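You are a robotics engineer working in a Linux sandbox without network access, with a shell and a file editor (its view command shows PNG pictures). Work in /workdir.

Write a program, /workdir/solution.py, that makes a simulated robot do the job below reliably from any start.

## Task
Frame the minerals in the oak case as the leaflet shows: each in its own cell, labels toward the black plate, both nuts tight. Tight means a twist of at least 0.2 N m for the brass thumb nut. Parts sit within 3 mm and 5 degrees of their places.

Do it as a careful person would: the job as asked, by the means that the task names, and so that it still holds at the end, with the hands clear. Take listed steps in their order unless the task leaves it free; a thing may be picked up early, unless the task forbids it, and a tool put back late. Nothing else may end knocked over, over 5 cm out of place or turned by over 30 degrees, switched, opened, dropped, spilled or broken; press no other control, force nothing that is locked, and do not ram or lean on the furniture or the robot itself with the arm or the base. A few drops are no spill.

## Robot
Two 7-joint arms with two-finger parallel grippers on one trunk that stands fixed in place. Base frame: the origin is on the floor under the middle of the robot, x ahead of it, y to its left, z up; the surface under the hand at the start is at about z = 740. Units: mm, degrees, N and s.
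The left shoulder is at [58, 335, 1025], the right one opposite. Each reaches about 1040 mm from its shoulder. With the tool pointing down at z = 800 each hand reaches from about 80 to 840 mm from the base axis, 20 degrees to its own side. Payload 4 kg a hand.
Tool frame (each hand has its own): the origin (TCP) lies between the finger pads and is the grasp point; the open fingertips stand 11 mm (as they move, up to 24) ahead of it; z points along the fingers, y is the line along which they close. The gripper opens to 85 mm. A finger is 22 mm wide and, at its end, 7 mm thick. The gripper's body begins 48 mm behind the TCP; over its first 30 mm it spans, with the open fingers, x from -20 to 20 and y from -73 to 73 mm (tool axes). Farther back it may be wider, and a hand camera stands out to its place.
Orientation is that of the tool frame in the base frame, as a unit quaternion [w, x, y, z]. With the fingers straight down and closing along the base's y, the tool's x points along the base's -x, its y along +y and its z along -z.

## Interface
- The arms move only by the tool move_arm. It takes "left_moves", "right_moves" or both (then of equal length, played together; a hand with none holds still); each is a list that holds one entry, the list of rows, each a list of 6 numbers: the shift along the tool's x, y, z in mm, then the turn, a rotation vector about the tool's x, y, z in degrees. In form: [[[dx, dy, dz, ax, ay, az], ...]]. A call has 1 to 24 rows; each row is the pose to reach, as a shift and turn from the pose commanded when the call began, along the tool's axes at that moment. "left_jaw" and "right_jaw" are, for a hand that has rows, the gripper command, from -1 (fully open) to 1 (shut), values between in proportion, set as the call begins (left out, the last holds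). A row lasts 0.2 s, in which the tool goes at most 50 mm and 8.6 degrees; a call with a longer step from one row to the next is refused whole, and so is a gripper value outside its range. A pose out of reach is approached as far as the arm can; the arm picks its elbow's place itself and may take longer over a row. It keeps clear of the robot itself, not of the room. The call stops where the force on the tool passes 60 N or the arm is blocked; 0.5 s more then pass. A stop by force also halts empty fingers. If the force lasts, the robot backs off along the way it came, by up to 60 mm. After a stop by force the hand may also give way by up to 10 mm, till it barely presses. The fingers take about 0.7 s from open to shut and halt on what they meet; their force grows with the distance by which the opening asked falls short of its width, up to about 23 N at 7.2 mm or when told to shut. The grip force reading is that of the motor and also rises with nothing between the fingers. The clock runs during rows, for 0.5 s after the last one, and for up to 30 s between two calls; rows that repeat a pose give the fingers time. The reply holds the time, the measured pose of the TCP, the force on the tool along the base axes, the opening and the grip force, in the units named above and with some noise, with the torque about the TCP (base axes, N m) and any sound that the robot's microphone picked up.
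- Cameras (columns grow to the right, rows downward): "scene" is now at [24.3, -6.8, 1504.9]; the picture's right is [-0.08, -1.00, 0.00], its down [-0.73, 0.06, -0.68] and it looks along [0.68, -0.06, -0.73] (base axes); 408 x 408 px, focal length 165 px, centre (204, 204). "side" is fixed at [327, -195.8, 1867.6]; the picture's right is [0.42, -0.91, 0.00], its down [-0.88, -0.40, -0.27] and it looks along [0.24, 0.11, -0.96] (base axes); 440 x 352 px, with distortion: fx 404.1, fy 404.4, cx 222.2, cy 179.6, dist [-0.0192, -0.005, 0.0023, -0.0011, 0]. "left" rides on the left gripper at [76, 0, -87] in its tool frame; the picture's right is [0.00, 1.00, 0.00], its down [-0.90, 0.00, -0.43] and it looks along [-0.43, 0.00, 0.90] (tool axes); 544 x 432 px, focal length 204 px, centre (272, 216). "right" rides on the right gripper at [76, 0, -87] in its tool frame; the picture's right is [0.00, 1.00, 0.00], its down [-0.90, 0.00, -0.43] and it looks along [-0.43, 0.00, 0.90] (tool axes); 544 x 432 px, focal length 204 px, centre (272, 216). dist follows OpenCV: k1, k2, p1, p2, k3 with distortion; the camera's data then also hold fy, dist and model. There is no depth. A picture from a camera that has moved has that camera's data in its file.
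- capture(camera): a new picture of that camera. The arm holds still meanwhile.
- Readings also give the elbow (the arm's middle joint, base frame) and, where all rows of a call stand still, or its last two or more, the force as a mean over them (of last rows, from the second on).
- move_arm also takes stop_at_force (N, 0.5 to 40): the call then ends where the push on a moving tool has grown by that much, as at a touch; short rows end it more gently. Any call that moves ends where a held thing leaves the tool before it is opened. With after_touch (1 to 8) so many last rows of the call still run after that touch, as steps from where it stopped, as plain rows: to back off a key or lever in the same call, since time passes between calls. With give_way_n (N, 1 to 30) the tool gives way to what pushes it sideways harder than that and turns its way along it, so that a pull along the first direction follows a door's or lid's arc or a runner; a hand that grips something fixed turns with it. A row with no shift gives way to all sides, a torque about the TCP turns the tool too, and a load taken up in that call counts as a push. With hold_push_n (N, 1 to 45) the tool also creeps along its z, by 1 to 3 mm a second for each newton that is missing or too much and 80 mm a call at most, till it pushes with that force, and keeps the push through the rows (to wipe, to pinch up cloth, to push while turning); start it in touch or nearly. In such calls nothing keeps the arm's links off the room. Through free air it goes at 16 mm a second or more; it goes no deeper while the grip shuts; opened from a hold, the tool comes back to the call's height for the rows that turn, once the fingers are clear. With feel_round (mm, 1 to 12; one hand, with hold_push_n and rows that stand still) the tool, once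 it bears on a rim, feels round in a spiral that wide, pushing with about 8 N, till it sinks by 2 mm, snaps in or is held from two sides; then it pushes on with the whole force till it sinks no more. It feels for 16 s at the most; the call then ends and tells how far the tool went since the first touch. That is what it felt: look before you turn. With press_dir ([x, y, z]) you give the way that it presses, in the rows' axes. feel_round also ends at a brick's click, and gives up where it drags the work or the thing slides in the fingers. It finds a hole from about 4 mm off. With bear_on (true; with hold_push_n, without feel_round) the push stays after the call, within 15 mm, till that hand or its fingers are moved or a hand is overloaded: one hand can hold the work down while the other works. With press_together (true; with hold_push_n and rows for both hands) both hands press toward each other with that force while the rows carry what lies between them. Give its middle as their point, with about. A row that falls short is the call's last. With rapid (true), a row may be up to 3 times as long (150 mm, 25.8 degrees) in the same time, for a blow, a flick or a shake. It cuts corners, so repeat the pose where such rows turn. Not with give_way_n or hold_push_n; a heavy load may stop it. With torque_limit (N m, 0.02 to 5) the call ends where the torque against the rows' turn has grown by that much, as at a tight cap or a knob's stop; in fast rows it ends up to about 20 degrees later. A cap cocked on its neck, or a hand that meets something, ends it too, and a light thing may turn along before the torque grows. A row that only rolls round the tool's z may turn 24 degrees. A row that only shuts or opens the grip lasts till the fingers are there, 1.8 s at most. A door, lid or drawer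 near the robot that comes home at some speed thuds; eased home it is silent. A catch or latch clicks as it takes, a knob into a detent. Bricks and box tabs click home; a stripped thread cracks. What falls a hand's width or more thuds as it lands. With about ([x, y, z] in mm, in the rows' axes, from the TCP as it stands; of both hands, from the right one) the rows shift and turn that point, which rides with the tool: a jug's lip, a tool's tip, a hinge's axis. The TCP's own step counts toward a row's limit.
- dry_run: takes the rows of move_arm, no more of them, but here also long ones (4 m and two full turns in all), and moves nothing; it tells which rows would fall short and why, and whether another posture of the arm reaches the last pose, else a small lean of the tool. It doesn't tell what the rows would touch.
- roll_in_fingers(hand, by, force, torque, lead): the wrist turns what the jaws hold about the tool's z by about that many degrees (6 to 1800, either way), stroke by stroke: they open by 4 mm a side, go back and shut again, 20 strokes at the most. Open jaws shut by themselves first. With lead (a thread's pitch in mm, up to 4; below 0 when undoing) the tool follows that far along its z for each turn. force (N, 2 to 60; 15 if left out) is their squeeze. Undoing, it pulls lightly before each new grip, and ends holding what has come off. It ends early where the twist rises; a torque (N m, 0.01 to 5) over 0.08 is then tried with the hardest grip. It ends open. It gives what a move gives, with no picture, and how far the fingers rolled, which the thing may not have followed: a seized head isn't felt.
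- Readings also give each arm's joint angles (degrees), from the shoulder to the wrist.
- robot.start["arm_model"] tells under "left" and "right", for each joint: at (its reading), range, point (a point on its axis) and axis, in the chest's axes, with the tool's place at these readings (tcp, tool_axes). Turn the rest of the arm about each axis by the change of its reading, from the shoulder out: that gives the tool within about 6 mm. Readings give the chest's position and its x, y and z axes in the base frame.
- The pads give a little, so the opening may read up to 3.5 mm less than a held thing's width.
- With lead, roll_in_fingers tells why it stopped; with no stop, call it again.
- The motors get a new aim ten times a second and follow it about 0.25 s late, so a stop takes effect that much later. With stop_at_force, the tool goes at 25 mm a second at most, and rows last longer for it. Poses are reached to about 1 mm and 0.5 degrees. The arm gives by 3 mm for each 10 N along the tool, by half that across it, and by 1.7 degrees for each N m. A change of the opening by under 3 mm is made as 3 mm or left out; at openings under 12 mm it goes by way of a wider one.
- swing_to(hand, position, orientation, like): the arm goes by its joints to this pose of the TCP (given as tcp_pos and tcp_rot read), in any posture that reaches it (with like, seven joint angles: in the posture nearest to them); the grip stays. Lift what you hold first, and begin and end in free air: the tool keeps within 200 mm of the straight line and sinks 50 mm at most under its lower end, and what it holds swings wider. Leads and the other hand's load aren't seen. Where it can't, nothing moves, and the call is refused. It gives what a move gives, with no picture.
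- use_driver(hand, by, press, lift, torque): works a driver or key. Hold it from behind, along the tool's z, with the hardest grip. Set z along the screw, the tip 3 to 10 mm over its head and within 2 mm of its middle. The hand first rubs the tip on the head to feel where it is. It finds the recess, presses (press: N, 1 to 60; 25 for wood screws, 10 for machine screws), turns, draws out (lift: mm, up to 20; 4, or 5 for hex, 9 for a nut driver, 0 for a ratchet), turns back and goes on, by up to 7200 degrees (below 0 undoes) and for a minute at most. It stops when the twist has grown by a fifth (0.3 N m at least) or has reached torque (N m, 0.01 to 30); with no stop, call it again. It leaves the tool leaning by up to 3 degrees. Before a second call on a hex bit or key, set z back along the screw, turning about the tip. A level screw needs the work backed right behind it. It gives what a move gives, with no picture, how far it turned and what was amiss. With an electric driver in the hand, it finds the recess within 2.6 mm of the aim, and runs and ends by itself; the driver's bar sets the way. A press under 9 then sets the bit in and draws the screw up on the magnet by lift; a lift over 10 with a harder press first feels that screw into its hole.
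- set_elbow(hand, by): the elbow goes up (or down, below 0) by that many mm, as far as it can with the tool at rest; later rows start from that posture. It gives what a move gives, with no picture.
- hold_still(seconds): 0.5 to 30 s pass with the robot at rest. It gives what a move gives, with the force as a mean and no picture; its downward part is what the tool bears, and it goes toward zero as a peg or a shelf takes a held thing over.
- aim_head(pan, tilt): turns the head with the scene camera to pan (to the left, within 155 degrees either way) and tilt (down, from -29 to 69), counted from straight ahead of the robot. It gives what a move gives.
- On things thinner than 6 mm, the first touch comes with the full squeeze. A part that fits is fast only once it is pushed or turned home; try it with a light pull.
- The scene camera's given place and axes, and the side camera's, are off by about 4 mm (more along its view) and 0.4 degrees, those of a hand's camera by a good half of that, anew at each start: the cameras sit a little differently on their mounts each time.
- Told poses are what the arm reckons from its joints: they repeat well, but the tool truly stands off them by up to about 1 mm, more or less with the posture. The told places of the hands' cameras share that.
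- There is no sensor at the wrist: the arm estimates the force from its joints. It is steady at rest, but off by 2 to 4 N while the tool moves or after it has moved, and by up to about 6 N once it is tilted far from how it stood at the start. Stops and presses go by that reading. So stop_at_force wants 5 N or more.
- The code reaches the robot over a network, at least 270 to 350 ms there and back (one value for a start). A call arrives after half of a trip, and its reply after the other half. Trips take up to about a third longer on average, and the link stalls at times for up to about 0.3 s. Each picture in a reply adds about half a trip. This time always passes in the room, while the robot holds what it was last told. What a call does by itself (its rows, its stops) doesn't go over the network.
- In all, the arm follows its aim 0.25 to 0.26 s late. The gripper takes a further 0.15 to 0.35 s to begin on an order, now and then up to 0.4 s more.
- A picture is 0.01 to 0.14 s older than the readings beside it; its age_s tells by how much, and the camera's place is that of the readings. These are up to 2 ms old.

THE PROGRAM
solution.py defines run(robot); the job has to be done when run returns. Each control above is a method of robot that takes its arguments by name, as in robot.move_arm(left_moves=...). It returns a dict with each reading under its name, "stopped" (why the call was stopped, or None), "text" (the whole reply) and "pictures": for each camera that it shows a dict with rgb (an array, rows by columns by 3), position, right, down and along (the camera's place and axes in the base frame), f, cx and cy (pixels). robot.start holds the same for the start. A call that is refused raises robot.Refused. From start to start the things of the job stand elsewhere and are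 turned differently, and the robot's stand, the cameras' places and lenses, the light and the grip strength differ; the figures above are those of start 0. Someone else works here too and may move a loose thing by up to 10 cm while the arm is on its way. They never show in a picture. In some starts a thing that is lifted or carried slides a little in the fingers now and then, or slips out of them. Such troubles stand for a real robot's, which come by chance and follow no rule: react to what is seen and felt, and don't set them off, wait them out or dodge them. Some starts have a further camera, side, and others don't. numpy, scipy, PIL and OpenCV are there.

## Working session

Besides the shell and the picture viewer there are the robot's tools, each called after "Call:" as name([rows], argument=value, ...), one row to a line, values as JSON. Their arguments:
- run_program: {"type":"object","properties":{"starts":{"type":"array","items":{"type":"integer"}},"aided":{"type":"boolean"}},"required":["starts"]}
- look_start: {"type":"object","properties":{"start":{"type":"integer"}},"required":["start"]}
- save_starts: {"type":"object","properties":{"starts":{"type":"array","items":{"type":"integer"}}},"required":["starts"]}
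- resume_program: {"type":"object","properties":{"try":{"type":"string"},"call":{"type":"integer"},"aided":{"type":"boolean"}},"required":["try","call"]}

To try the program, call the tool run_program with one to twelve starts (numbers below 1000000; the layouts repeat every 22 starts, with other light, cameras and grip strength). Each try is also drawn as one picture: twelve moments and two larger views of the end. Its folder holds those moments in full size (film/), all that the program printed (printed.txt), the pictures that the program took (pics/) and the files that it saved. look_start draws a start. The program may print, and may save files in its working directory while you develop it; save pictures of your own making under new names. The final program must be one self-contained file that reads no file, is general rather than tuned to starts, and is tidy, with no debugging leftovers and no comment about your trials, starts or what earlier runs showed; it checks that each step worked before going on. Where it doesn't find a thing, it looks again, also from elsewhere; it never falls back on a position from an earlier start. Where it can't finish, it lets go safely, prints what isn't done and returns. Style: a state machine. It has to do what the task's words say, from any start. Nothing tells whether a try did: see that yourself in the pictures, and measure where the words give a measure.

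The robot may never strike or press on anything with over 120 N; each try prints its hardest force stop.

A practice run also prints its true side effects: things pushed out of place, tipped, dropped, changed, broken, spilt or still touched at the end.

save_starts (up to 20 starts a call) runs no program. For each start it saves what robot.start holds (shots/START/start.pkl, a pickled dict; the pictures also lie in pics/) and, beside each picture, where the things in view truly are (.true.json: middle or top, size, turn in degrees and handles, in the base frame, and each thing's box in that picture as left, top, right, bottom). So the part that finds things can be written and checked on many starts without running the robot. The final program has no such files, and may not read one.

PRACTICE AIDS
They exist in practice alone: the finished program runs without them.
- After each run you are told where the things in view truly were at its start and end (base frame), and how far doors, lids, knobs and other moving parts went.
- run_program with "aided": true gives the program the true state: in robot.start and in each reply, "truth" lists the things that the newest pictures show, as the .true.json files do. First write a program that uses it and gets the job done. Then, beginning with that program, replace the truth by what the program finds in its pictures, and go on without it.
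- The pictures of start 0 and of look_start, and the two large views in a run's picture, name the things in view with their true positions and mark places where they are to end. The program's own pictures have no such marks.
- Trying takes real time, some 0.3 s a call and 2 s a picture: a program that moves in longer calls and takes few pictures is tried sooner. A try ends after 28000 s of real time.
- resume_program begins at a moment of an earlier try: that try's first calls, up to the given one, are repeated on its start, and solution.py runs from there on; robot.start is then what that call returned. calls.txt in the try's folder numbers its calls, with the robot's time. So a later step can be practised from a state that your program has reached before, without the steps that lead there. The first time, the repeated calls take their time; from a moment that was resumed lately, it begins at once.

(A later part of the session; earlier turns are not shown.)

```bash
cd /workdir && cp -r src old/src_040 && wc -l src/* && cat src/a_base.py src/b_edges.py
```

```text
   99 src/a_base.py
  277 src/b_edges.py
  142 src/c_parts.py
  168 src/d_arm.py
  120 src/e_find.py
  148 src/e_tumbled.py
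  293 src/f_plan.py
  696 src/g_job.py
 1943 total
import contextlib
import copy
import enum
import functools
import itertools
from collections import namedtuple

import cv2
import numpy as np
from scipy.optimize import linear_sum_assignment
from scipy.spatial.distance import cdist
from scipy.spatial.transform import Rotation

# ----------------------------------------------------------------------------
# Poses: 4 x 4 matrices, mm and degrees
# ----------------------------------------------------------------------------

X, Y, Z = np.eye(3)
inv = np.linalg.inv
norm = np.linalg.norm


def pose(x=0.0, y=0.0, z=0.0, rx=0.0, ry=0.0, rz=0.0):
    """A shift and a rotation vector as a matrix."""
    T = np.eye(4)
    T[:3, :3] = Rotation.from_rotvec([rx, ry, rz], degrees=True).as_matrix()
    T[:3, 3] = x, y, z
    return T


def six(T):
    """The inverse of pose()."""
    return np.r_[T[:3, 3], Rotation.from_matrix(T[:3, :3]).as_rotvec(degrees=True)]


def apply(T, points):
    return np.asarray(points, float) @ T[:3, :3].T + T[:3, 3]


def unit(vectors):
    return vectors / (norm(vectors, axis=-1, keepdims=True) + 1e-12)


def yaw_of(T):
    return np.degrees(np.arctan2(T[1, 0], T[0, 0]))


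def lean_of(T):
    """The angle between a frame's z axis and the vertical."""
    return np.degrees(np.arccos(np.clip(T[2, 2], -1, 1)))


def wrap(angle, period=360.0):
    return (angle + period / 2) % period - period / 2


def at_height(T, z):
    return raised(T, z - T[2, 3])


def raised(T, height):
    T = T.copy()
    T[2, 3] += height
    return T


def backed(tool, distance):
    """A tool's pose drawn back along its fingers."""
    return tool @ raised(np.eye(4), -distance)


def frame(axes, origin):
    """The pose with the nearest true rotation to these x, y and z axes."""
    u, _, vt = np.linalg.svd(np.transpose(axes))
    T = pose(*origin)
    T[:3, :3] = u @ vt
    return T


def about(point, turn):
    """A turn (a rotation vector) about a point."""
    T = np.eye(4)
    T[:3, :3] = cv2.Rodrigues(np.radians(np.asarray(turn, float)))[0]
    T[:3, 3] = point - T[:3, :3] @ point
    return T


def gap(A, B):
    """The distance and the angle between two poses."""
    step = six(inv(A) @ B)
    return norm(step[:3]), norm(step[3:])


def way_between(start, end):
    """Poses along the straight way."""
    way = six(inv(start) @ end)
    return [start @ pose(*share * way) for share in np.linspace(0, 1, 9)]


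# ----------------------------------------------------------------------------
# Fitting edge models to pictures
# ----------------------------------------------------------------------------

FAINTEST_EDGE = 2.5          # the least change of brightness across an edge
EDGE_NOISE = 0.6             # pixels
OAK, BRASS, WHITE, DARK, ANY = (1, 0, -0.5), (0.5, 0.3, -0.8), (0.2, 0.3, 0.5), (-0.4, -0.4, -0.2), (0, 0, 0)


class Shape:
    """Points on a thing's edges, in its own frame, its long straight edges and the boxes it is made of.

    Each point lies between two faces. Its tint weighs red, green and blue so
    that the first face (for an outline: the whole body) outshines what is next to it;
    with a tint of zero any change of colour counts. A thin thing also has a shape
    for what lies beyond its ends, where its edges must not go on.
    """

    def __init__(self):
        self.rows = np.zeros((0, 13))
        self.beyond = None
        self.lines, self.boxes = [], []

    def add(self, points, face, side, tint, outline=False):
        parts = [np.broadcast_to(np.asarray(v, float), np.shape(points)) for v in (points, face, side, tint)]
        self.rows = np.r_[self.rows, np.c_[np.hstack(parts), np.full(len(points), outline)]]

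    def line(self, a, b, face, side, tint, outline=False, step=2.5, trim=1.2):
        a, b = np.asarray(a, float), np.asarray(b, float)
        length = norm(b - a)
        along = np.linspace(trim, length - trim, max(2, int(length / step)))
        self.add(a + np.outer(along / length, b - a), face, side, tint, outline)
        if length > 40:
            self.lines += [(a, b), (b, a)]

    def rectangle(self, low, high, z, tint, face=Z, hole=False, **how):
        (x0, y0), (x1, y1), out = low, high, -1 if hole else 1
        for a, b, side in (((x0, y0), (x1, y0), -Y), ((x0, y1), (x1, y1), Y),
                           ((x0, y0), (x0, y1), -X), ((x1, y0), (x1, y1), X)):
            self.line((*a, z), (*b, z), face, out * side, tint, **how)

    def circle(self, centre, radius, tint, face=Z, hole=False, outline=False, count=24):
        angles = np.arange(count) * 2 * np.pi / count
        out = np.c_[np.cos(angles), np.sin(angles), 0 * angles]
        self.add(centre + radius * out, face, -out if hole else out, tint, outline)

    def uprights(self, corners, bottom, top, tint):
        """The outlines at the corners of a prism, which go round against the clock."""
        sides = unit(np.cross(np.roll(corners, -1, 0) - np.array(corners), Z))
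        for corner, before, after in zip(corners, np.roll(sides, 1, 0), sides):
            self.line(corner + bottom * Z, corner + top * Z, before, after, tint, outline=True)

    def add_untinted(self):
        """Lets the outline's edges also count against any colour, and between two faces that both show."""
        points, first, second = np.split(self.rows[self.rows[:, 12] > 0, :9], 3, axis=1)
        self.add(points, first, second, ANY)
        self.add(points, second, first, ANY)

    def box(self, low, high):
        self.boxes.append((low, high))

    def lattice(self, shares):
        """The points at these shares of each box's length, width and height."""
        shares = np.array(list(itertools.product(shares, repeat=3)))
        return np.concatenate([low + shares * (high - low) for low, high in np.array(self.boxes)])

    def corners(self):
        return self.lattice((0, 1))


def facing(rows, eyes):
    """For eyes given in a shape's frame: 1 where an edge point shows with its first face, -1 with its second, else 0."""
    points = rows[:, :3]
    first, second = (eyes @ normals.T - (points * normals).sum(1) for normals in (rows[:, 3:6], rows[:, 6:9]))
    return np.sign(first) * np.where(rows[:, 12], first * second < 0, first > 0.15 * cdist(eyes, points))


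def hidden(points, eye, T, boxes):
    """Which points lie behind one of the boxes (given in the frame T) as seen from the eye."""
    if not len(boxes):
        return np.zeros(len(points), bool)
    boxes, back = np.asarray(boxes, float), inv(T)
    start = apply(back, points)[:, None]
    ray = apply(back, eye) - start
    ray[np.abs(ray) < 1e-9] = 1e-9
    a, b = (boxes[:, 0] - start) / ray, (boxes[:, 1] - start) / ray
    enter, leave = np.minimum(a, b).max(2), np.maximum(a, b).min(2)
    return ((enter < leave) & (leave > 0) & (enter < 1)).any(1)


def directions(level):
    """Per pixel a direction, of length up to 1, toward the brighter side."""
    slope = np.dstack([cv2.Sobel(level, -1, 1, 0), cv2.Sobel(level, -1, 0, 1)]) / 8
    return slope / np.hypot(norm(slope, axis=2, keepdims=True), 3)


class View:
    """A hand camera's picture with the poses of the camera and the tool."""

    def __init__(self, picture, tool, mount, opening):
        self.rgb = picture["rgb"].astype(np.float32)
        self.smooth = cv2.GaussianBlur(160 * (self.rgb / 160) ** 2.2, (0, 0), 0.7)
        self.slopes = {}
        self.f = picture["f"]
        self.centre = np.array([picture["cx"], picture["cy"]]) - 0.5
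        self.tool, self.camera, self.opening = tool, tool @ mount, opening

    def by_hue(self):
        """The same view with its colours as ratios, so that they count as much in the shade."""
        view, logs = copy.copy(self), cv2.GaussianBlur(220 * np.log(self.rgb + 40), (0, 0), 0.7)
        view.smooth = logs + (self.smooth - logs).mean(2, keepdims=True)
        return view

    def project(self, points, camera=None):
        local = apply(inv(self.camera if camera is None else camera), points)
        return self.centre + self.f * local[..., :2] / np.maximum(local[..., 2:], 1e-3)

    def colours(self, pixels):
        """The picture at pixel places of the shape (n, m, 2)."""
        return cv2.remap(self.smooth, pixels.astype(np.float32), None, cv2.INTER_CUBIC,
                         borderMode=cv2.BORDER_REPLICATE)

    def support(self, points, along, tint):
        """How well, from -1 to 1, the picture bears out edges: with more of the tint on their left, and on either side.

        The points and their directions are given in the camera's frame, in the shape (n, 3, m).
        """
        if tint not in self.slopes:
            self.slopes[tint] = directions(cv2.GaussianBlur(220 * np.log(self.rgb + 40) @ np.float32(tint), (0, 0), 1.0))
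        flat = points[:, :2] / np.maximum(points[:, 2:], 1e-3)
        dx, dy = np.moveaxis(along[:, :2] - flat * along[:, 2:], 1, 0)
        slope = cv2.remap(self.slopes[tint], *np.float32(np.moveaxis(self.f * flat + self.centre[:, None], 1, 0)), cv2.INTER_LINEAR)
        across = (slope[..., 0] * dy - slope[..., 1] * dx) / np.sqrt(dx * dx + dy * dy + 1e-9)
        return across * np.abs(across), 2 * across ** 2 - slope[..., 0] ** 2 - slope[..., 1] ** 2

    def sees(self, points, blockers=(), border=4):
        pixels, size = self.project(points), np.array(self.rgb.shape[1::-1])
        seen = ((pixels > border) & (pixels < size - 1 - border)).all(1)
        for T, boxes in [*blockers, (self.tool, gripper_boxes(self.opening, margin=2.5))]:
            seen &= ~hidden(points, self.camera[:3, 3], T, boxes)
        return seen

    def shows(self, shape, T, blockers=()):
        """Which edge points of a shape at T are in plain sight."""
        outside = shape.rows[:, :3] + 0.3 * (shape.rows[:, 3:6] + shape.rows[:, 6:9])
        turned, = facing(shape.rows, apply(inv(T), [self.camera[:3, 3]]))
        return (turned != 0) & self.sees(apply(T, outside), [*blockers, (T, shape.boxes)])


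class Match:
    """The places in a view where the edges of a shape, expected at T, show."""

    def __init__(self, view, shape, T, reach, blockers=()):
        rows = shape.rows
        points, face, side, outline = rows[:, :3], rows[:, 3:6], rows[:, 6:9], rows[:, 12] > 0
        use = view.shows(shape, T, blockers)
        self.view, self.expected, self.points = view, int(use.sum()), points[use]
        self.pixels = self.normals = np.zeros((0, 2))
        if not self.expected:
            return
        inward = -(side + face * outline[:, None])[use]
        pixels = view.project(apply(T, self.points))
        along = view.project(apply(T, self.points + 0.1 * np.cross(face, side)[use])) - pixels
        along /= norm(along, axis=1, keepdims=True) + 1e-12
        normals = along[:, ::-1] * [1, -1]
        normals *= np.sign(((view.project(apply(T, self.points + 0.1 * inward)) - pixels) * normals).sum(1))[:, None]
        steps = np.arange(-reach - 1, reach + 1.01, 0.5)
        lines = pixels[:, None] + steps[:, None] * normals[:, None]
        colour = sum(view.colours(lines + k * along[:, None]) for k in (-1, 0, 1)) / 3
        change, tints = colour[:, 2:] - colour[:, :-2], rows[use, None, 9:12]
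        slope = np.where(tints.any(2), (change * tints).sum(2), 0.6 * norm(change, axis=2))
        left, middle, right = slope[:, :-2], slope[:, 1:-1], slope[:, 2:]
        peaks = np.where((middle >= left) & (middle > right), middle, 0)
        best = (peaks / (1 + 0.5 * (steps[2:-2] / reach) ** 2)).argmax(1)
        pick = np.arange(len(best)), best
        offset = steps[2:-2][best] + 0.25 * (left[pick] - right[pick]) / np.minimum(
            left[pick] - 2 * middle[pick] + right[pick], -1e-6)
        found = peaks[pick] > FAINTEST_EDGE
        self.points, self.normals = self.points[found], normals[found]
        self.pixels = (pixels + offset[:, None] * normals)[found]

    def misses(self, T, camera=None):
        """By how many pixels the shape at T misses each edge."""
        return ((self.view.project(apply(T, self.points), camera) - self.pixels) * self.normals).sum(1)


def solve(misses, prior, start, scale):
    """Robust least squares of pixel misses and a weighted prior, by Gauss-Newton steps."""
    value = np.array(start, float)
    for _ in range(5):
        miss, held = misses(value), prior(value)
        nudges = value + 1e-3 * np.eye(len(value))
        weight = 1 / (1 + (miss / scale) ** 2) / EDGE_NOISE
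        slopes = np.array([np.r_[(misses(v) - miss) * weight, prior(v) - held] for v in nudges]).T * 1e3
        step = np.linalg.lstsq(slopes, -np.r_[miss * weight, held], rcond=None)[0]
        value += step
        if np.abs(step).max() < 0.01:
            break
    return value


def fit(views, shape, T, spread, reaches=(5, 3, 1.5), blockers=(), centre=(0, 0, 0)):
    """Refines the pose T; spread tells how far it may be shifted, and turned about the centre.

    Returns the pose and the share of the expected edge points that agree with it.
    """
    spread = np.asarray(spread, float)
    basis = np.eye(6)[spread > 0]
    value = np.zeros(len(basis))

    def placed(v):
        step = v @ basis
        return T @ pose(*step[:3]) @ about(np.asarray(centre, float), step[3:])

    for reach in reaches:
        matches = [Match(view, shape, placed(value), reach, blockers) for view in views]
        if sum(len(m.points) for m in matches) < 12:
            return T, 0.0
        value = solve(lambda v: np.concatenate([m.misses(placed(v)) for m in matches]),
                      lambda v: v / spread[spread > 0], value, 0.4 * reach)
    agree = sum((np.abs(m.misses(placed(value))) < 0.7).sum() for m in matches)
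    return placed(value), agree / sum(m.expected for m in matches)


def best_fit(views, shape, T, spread, blockers=()):
    """The best of the fits that begin at T and a little to each side of it."""
    starts = [T, *(T @ pose(*7 * way) for way in (X, -X, Y, -Y))]
    fits = [fit(views, shape, start, spread, blockers=blockers) for start in starts]
    best = max(fits, key=lambda result: result[1])
    return best if best[1] > fits[0][1] + 0.03 else fits[0]


def fingertip(opening):
    """How far the fingertips stand ahead of the TCP."""
    return np.sqrt(57.5 ** 2 - (opening / 2 - 5.7) ** 2) - 33.0


def gripper_boxes(opening, margin=0.0):
    """The palm, the fingers and their links, in the tool frame."""
    tip, half_gap = fingertip(opening), opening / 2
    boxes = [((-38, -38, -140), (38, 38, -62)), ((-22, -25, -62), (22, 25, -50))]
    for half, near, far, bottom, top in ((11, 0, 7, 0, 38), (11, 0, 13, 6, 38), (14, 0, 20, 38, 50), (14, 0, 33, 46, 62),
                                         (20, -0.5 * half_gap, 39, 58, 75), (20, -half_gap, 47, 68, 85),
                                         (20, -half_gap, 62 - 0.7 * half_gap, 80, 110)):
        for sign in (1, -1):
            ys = sorted((sign * (half_gap + near), sign * min(half_gap + far, 76)))
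            boxes.append(((-half, ys[0], tip - top), (half, ys[1], tip - bottom)))
    return np.array(boxes, float) + np.array([-margin, margin])[:, None]


def calibrate(views, told_mount, shape, T):
    """Finds the camera's true mount and the pose of a level thing from views from several sides.

    The unknowns are the thing's place and yaw, the mount's error, and a small error of the arm in each view.
    """
    spread = np.r_[10, 10, 10, 5, [2.5] * 3, [0.3] * 3, np.tile([0.25] * 3 + [0.04] * 3, len(views))]
    value = np.zeros(len(spread))

    def unpack(v):
        mount = told_mount @ pose(*v[4:10])
        cameras = [view.tool @ pose(*error) @ mount for view, error in zip(views, v[10:].reshape(-1, 6))]
        return T @ pose(*v[:3], rz=v[3]), mount, cameras

    def misses(v):
        placed, _, cameras = unpack(v)
        return np.concatenate([match.misses(placed, camera) for match, camera in zip(matches, cameras)])

    for reach in (8, 5, 3, 1.5):
        placed, _, cameras = unpack(value)
        for view, camera in zip(views, cameras):
            view.camera = camera
        matches = [Match(view, shape, placed, reach) for view in views]
        value = solve(misses, lambda v: v / spread, value, 0.4 * reach)
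    share = (np.abs(misses(value)) < 0.7).sum() / max(1, sum(match.expected for match in matches))
    return *unpack(value)[:2], share
```

```bash
cd /workdir && cat src/c_parts.py src/d_arm.py
```

```text
# ----------------------------------------------------------------------------
# The kit. The case's frame lies in the middle of its underside, x away from the
# black plate and y to the left; each part's frame lies in its underside too.
# ----------------------------------------------------------------------------

OUTER, INNER = np.array([74.0, 148.0]), np.array([60.0, 122.0])
FLOOR, RIM, STUD_TOP, STUD_Y = 6.0, 46.0, 71.0, 136.0
SLOT_YS = (-62.0, 0.0, 62.0)
DIVIDER_HEIGHT, LONG_HALF, SHORT_HALF = 22.0, 125.25, 63.25
TILE_HALF, TILE_HEIGHT, STONE_X, STONE_TOP = 27.5, 8.0, 4.0, 37.0
FRONT_HEIGHT = 14.0
NUT_RADIUS, NUT_HEIGHT, PITCH = 13.0, 15.0, 1.0
BOARD_OUTLINE, BOARD_THICKNESS = ((-123, -529), (390, 529)), 9.0

# In the leaflet's order, with each stone's brightness, redness and blueness (logarithms of ratios).
STONES = {"amethyst": (0.25, 0.38, 0.53), "pyrite": (0.0, 0.18, -0.72),
          "malachite": (-0.33, -0.68, -0.34), "rose quartz": (0.55, 0.27, 0.02),
          "jasper": (-0.12, 0.79, -0.15), "lapis": (-0.08, -0.28, 0.55),
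          "calcite": (0.63, 0.03, -0.06), "obsidian": (-0.54, 0.04, -0.01)}
CELLS = [(x, y) for x in (31.0, -31.0) for y in (93.0, 31.0, -31.0, -93.0)]


def add_walls(shape, height):
    (x, y), (inner_x, inner_y) = OUTER, INNER + 0.8
    for low, high in (((inner_x, -y), (x, y)), ((-x, -y), (-inner_x, y)),
                      ((-x, inner_y), (x, y)), ((-x, -y), (x, -inner_y))):
        shape.box((*low, 0), (*high, height - 0.1))


def case_shape():
    shape = Shape()
    shape.rectangle(-OUTER, OUTER, RIM, OAK)
    x, y = INNER
    ends = [-y, *(slot + side for slot in SLOT_YS for side in (-2.5, 2.5)), y]
    for sign in (1, -1):
        for a, b in zip(ends[::2], ends[1::2]):
            shape.line((sign * x, a, RIM), (sign * x, b, RIM), Z, -sign * X, OAK)
        for side in (1, -1):
            shape.line((side * 2.5, sign * y, RIM), (side * x, sign * y, RIM), Z, -sign * Y, OAK)
            shape.line((side * 2.5, sign * y, RIM), (side * 2.5, sign * (y + 4), RIM), Z, -side * X, OAK)
            for slot in SLOT_YS:
                edge = slot + side * 2.5
                shape.line((sign * x, edge, RIM), (sign * (x + 4), edge, RIM), Z, -side * Y, OAK)
        shape.box((-3, sign * STUD_Y - 3, RIM), (3, sign * STUD_Y + 3, STUD_TOP))
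    shape.box((*-INNER, 0), (*INNER, FLOOR - 0.5))
    add_walls(shape, RIM)
    return shape


def divider_shape(half, notches=()):
    """A divider along y, known by its white top."""
    shape = Shape()
    shape.beyond = Shape()
    for end, side in itertools.product((1, -1), (1, -1)):
        a, b = ((2 * side, end * (half + more), DIVIDER_HEIGHT) for more in (4, 26))
        shape.beyond.line(a, b, Z, side * X, WHITE)
    ends = [-half, *(notch + side for notch in notches for side in (-3.75, 3.75)), half]
    for a, b in zip(ends[::2], ends[1::2]):
        shape.rectangle((-2, a), (2, b), DIVIDER_HEIGHT, WHITE)
        shape.add([(x, y, DIVIDER_HEIGHT) for x in (-0.3, 0.3) for y in (a, b)], Z, [-Y, Y] * 2, WHITE)
    shape.box((-2, -half, 0), (2, half, DIVIDER_HEIGHT - 0.1))
    return shape


def tile_shape(outline=True):
    """A specimen's tile; in a dark cell only its label shows."""
    shape = Shape()
    corner = np.array([TILE_HALF, TILE_HALF])
    if outline:
        shape.rectangle(-corner, corner, TILE_HEIGHT, DARK, outline=True, trim=3)
        shape.rectangle(-corner, corner, 0, DARK, face=-Z, outline=True, trim=3)
    shape.rectangle((-25.45, -24.15), (-14.15, 24.15), TILE_HEIGHT, WHITE)
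    shape.box((STONE_X - 15, -13, TILE_HEIGHT), (STONE_X + 15, 13, STONE_TOP))
    shape.box((*-corner, 0), (*corner, TILE_HEIGHT - 0.1))
    return shape


def front_shape():
    shape = Shape()
    shape.rectangle(-OUTER, OUTER, FRONT_HEIGHT, OAK)
    shape.rectangle(-INNER, INNER, FRONT_HEIGHT, OAK, hole=True)
    for sign in (1, -1):
        shape.circle((0, sign * STUD_Y, FRONT_HEIGHT), 3.7, OAK, hole=True, count=12)
    add_walls(shape, FRONT_HEIGHT)
    return shape


def nut_shape():
    shape = Shape()
    shape.circle((0, 0, NUT_HEIGHT), 3, (0.5, 0.5, 0), hole=True)
    shape.circle((0, 0, NUT_HEIGHT), NUT_RADIUS, ANY, count=48)
    for x, y in ((12, 5), (9, 9), (5, 12)):
        shape.box((-x, -y, 4), (x, y, NUT_HEIGHT - 0.1))
    shape.box((-6, -6, 0.1), (6, 6, 4))
    return shape


def lying_divider_shape(half, notches, edge):
    """A divider with its +x face up; the notches open at the height of that edge."""
    middle, other = DIVIDER_HEIGHT / 2, DIVIDER_HEIGHT - edge
    cuts = [(2, y + side, z) for y in notches for side, z in ((-3, edge), (-2.5, middle), (2.5, middle), (3, edge))]
    corners = np.array([(2, -half, other), (2, -half, edge), *cuts, (2, half, edge), (2, half, other)])[::-1 if edge else 1]
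    shape = Shape()
    for a, b in zip(corners, np.roll(corners, -1, 0)):
        shape.line(a, b, X, unit(np.cross(b - a, X)), WHITE)
    shape.box((-2, -half, 0), (1.9, half, DIVIDER_HEIGHT))
    return shape


def tumbled_tile_shape():
    """A tile from any side; among its like it need not be the darker one."""
    shape = tile_shape()
    shape.uprights(TILE_HALF * np.array([(-1, -1, 0), (1, -1, 0), (1, 1, 0), (-1, 1, 0)]), 0, TILE_HEIGHT, DARK)
    shape.add_untinted()
    return shape


def tumbled_nut_shape():
    """A nut from any side: its head, its collar and both ends of its hole."""
    shape = Shape()
    for z, radius, face in ((NUT_HEIGHT, NUT_RADIUS, Z), (4, NUT_RADIUS, -Z), (0, 8.7, -Z)):
        shape.circle((0, 0, z), radius, BRASS, face, outline=True)
    shape.uprights([apply(pose(rz=turn), NUT_RADIUS * X) for turn in range(0, 360, 30)], 4, NUT_HEIGHT, BRASS)
    for z, radius, face in ((NUT_HEIGHT, NUT_RADIUS, Z), (4, NUT_RADIUS, -Z)):
        shape.circle((0, 0, z), radius, ANY, face)
    for z, face in ((NUT_HEIGHT, Z), (0, -Z)):
        shape.circle((0, 0, z), 3, ANY, face, hole=True, count=36)
    shape.boxes = NUT.boxes
    return shape


CASE, FRONT, NUT = case_shape(), front_shape(), nut_shape()
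TILE, LABEL = tile_shape(), tile_shape(outline=False)
LONG_DIVIDER, SHORT_DIVIDER = divider_shape(LONG_HALF, SLOT_YS), divider_shape(SHORT_HALF)
LYING_LONG, LYING_SHORT = lying_divider_shape(LONG_HALF, SLOT_YS, DIVIDER_HEIGHT), lying_divider_shape(SHORT_HALF, [0], 0)
TUMBLED_TILE, TUMBLED_NUT = tumbled_tile_shape(), tumbled_nut_shape()
LEAFLET = [((220 + 0.58 * z, -210, z), (500, 210, z + 10)) for z in range(0, 200, 10)]
BESIDE_BOARD = [((-200, y, 0), (500, y + 400, 600)) for y in (-980, 580)]
FEET = {shape: [((-10.5, y - 7, 0), (10.5, y + 7, 8)) for y in (-half, half)]
        for shape, half in ((LONG_DIVIDER, 90), (SHORT_DIVIDER, 40))}


# ----------------------------------------------------------------------------
# The arms
# ----------------------------------------------------------------------------

DOWN = pose(rx=180)          # fingers down, the camera on the far side
FULLY_OPEN = 85.0
MOST_ROWS, MOST_TURN = 24, 31.0          # in one call


class Chain:
    """An arm's joints, after the model that the robot tells."""

    def __init__(self, model, chest):
        self.at, self.limits = np.array(model["at"]), np.array(model["range"])
        self.points = apply(chest, model["point"])
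        self.axes = np.array(model["axis"]) @ chest[:3, :3].T
        self.axes /= norm(self.axes, axis=1, keepdims=True)
        self.tool = chest @ frame(model["tool_axes"], model["tcp"])
        self.shoulder, elbow, wrist = self.points[1::2]
        self.wrist = apply(inv(self.tool), wrist)
        self.length = norm(elbow - self.shoulder) + norm(wrist - elbow)

    def slack(self, tool):
        """How much farther the arm could stretch than this pose needs."""
        return self.length - norm(apply(tool, self.wrist) - self.shoulder)

    def within_reach(self, tool, slack=15.0):
        """The pose, drawn in toward the shoulder if it is too far out."""
        inward = (self.shoulder - apply(tool, self.wrist)) * (1, 1, 0)
        return pose(*inward / norm(inward) * 1.1 * max(0.0, slack - self.slack(tool))) @ tool

    def forward(self, joints):
        T, points, axes = np.eye(4), [], []
        for point, axis, turn in zip(self.points, self.axes, joints - self.at):
            points.append(apply(T, point))
            axes.append(T[:3, :3] @ axis)
            T = T @ about(point, axis * turn)
        return T @ self.tool, np.array(points), np.array(axes)

    def posture(self, tool, near=None):
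        """The joint angles that reach a pose with the elbow on top, or None."""
        ahead = apply(tool, self.wrist) - self.shoulder
        bearing = self.axes[0, 2] * np.degrees(np.arctan2(ahead[1], ahead[0]))
        joints = np.array([bearing, 45, 0, 70, 0, 60, 0] if near is None else near)
        free = [0, 1, 3, 4, 5, 6]
        for _ in range(40):
            T, points, axes = self.forward(joints)
            miss = np.r_[tool[:3, 3] - T[:3, 3], 5 * six(tool @ inv(T))[3:]]
            if norm(miss) < 0.5:
                room = np.minimum(joints - self.limits[:, 0], self.limits[:, 1] - joints)
                return joints if room.min() > 4 and room[6] > 15 else None
            slopes = np.c_[np.radians(np.cross(axes, T[:3, 3] - points)), 5 * axes][free].T
            step = np.linalg.solve(slopes.T @ slopes + 0.02 * np.eye(6), slopes.T @ miss)
            joints[free] += step * min(1, 20 / np.abs(step).max())
            joints[3] = max(joints[3], 3)
        return None

    def can_go(self, start, end):
        """Whether the joints can follow the straight way between two poses."""
        joints = None
        for tool in way_between(start, end):
            joints = self.posture(tool, joints)
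            if joints is None or abs(joints[5]) < 15:
                return False
        return True


class Arm:
    """One arm with its gripper and camera."""

    def __init__(self, robot, side):
        self.robot, self.side, self.sign = robot, side, 1 if side == "left" else -1
        start = robot.start
        self.chain = Chain(start["arm_model"][side], frame(start["chest axes"], start["chest position"]))
        self.read(start)
        self.told_mount = inv(self.tool) @ camera_pose(start["pictures"][side])
        self.mount = self.told_mount
        self.board = None        # the board's height as this arm finds it, once it is calibrated

    def read(self, reply):
        w, x, y, z = reply[self.side + "_tcp_rot"]
        self.tool = pose(*reply[self.side + "_tcp_pos"], *Rotation.from_quat([x, y, z, w]).as_rotvec(degrees=True))
        self.opening = reply[self.side + "_gripper_width"]
        self.elbow = np.array(reply[self.side + "_elbow"])
        self.stopped = reply["stopped"]

    def play(self, rows, opening=None, **options):
        if opening is not None:
            options[self.side + "_jaw"] = float(np.clip(1 - 2 * opening / FULLY_OPEN, -1, 1))
        options[self.side + "_moves"] = [np.asarray(rows, float).tolist()]
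        self.read(self.robot.move_arm(**options))

    def move(self, target, step=30.0, rest=0, **options):
        """Goes straight to a pose in rows of at most step mm, and rests there for some rows."""
        way = six(inv(self.tool) @ target)
        count = int(np.ceil(max(norm(way[:3]) / step, norm(way[3:]) / min(8.0, step / 3), 1)))
        calls = int(np.ceil(max(count / (MOST_ROWS - rest), norm(way[3:]) / MOST_TURN)))
        count, done = int(np.ceil(count / calls)), np.eye(4)
        for call in range(calls):
            poses = [pose(*way * (call + min(1, (i + 1) / count)) / calls) for i in range(count + rest)]
            self.play([six(inv(done) @ T) for T in poses], **options)
            done = poses[-1]
            if self.stopped:
                return
            if norm(way[3:]) > MOST_TURN:
                self.keep_elbow_up()

    def keep_elbow_up(self):
        """A long turn of the hand swings the elbow out, toward the walls."""
        across = unit(np.cross(apply(self.tool, self.chain.wrist) - self.chain.shoulder, Z))
        if abs((self.elbow - self.chain.shoulder) @ across) > 35:
            with contextlib.suppress(self.robot.Refused):
                self.read(self.robot.set_elbow(hand=self.side, by=150))

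    def settle(self, target, marks, tolerance):
        """Comes down on a pose anew, with a shake against the joints' friction, till the marks stand over their places."""
        up = target[:3, :3].T @ Z
        lift, shake = np.r_[3 * up, 0, 0, 0], np.r_[0, 0, 0, 1.2 * up]
        for attempt in range(6):
            way = six(inv(self.tool) @ target) * (0.6 if attempt else 1.0)
            self.play([way + lift + shake] * 2 + [way + lift] * 2 + [way] * 4)
            if norm((apply(self.tool, marks) - apply(target, marks))[:, :2], axis=1).max() < tolerance:
                return

    def jaws(self, opening):
        self.play(np.zeros((5, 6)), opening)

    def is_at(self, target):
        return max(gap(self.tool, target)) < 8

    def try_swing(self, target, **options):
        x, y, z, w = Rotation.from_matrix(target[:3, :3]).as_quat()
        with contextlib.suppress(self.robot.Refused):
            self.read(self.robot.swing_to(hand=self.side, position=target[:3, 3].tolist(), orientation=[w, x, y, z], **options))

    def swing(self, target):
        """Goes to a pose through free air: by the joints, to end with the elbow on top; or else straight, or in any posture."""
        joints = self.chain.posture(target)
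        if joints is not None:
            self.try_swing(target, like=joints.tolist())
        if not self.is_at(target):
            self.move(target, rest=2)
        if not self.is_at(target):
            self.try_swing(target)

    def go(self, target):
        """Goes to a pose through free air, straight if the joints can follow."""
        if self.chain.can_go(self.tool, target):
            self.move(target, rest=2)
        if not self.is_at(target):
            self.swing(target)

    def roll(self, by, torque):
        """Turns a nut with the fingers. Returns how far they went, and whether the twist rose to the torque."""
        reply = self.robot.roll_in_fingers(hand=self.side, by=by, force=15, torque=torque, lead=float(np.sign(by)) * PITCH)
        self.read(reply)
        return abs(reply["fingers rolled"]), "twist" in (self.stopped or "")

    def look(self):
        picture = self.robot.capture(camera=self.side)["pictures"][self.side]
        self.tool = camera_pose(picture) @ inv(self.told_mount)
        return View(picture, self.tool, self.mount, self.opening)


def camera_pose(picture):
    return frame([picture["right"], picture["down"], picture["along"]], picture["position"])
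```

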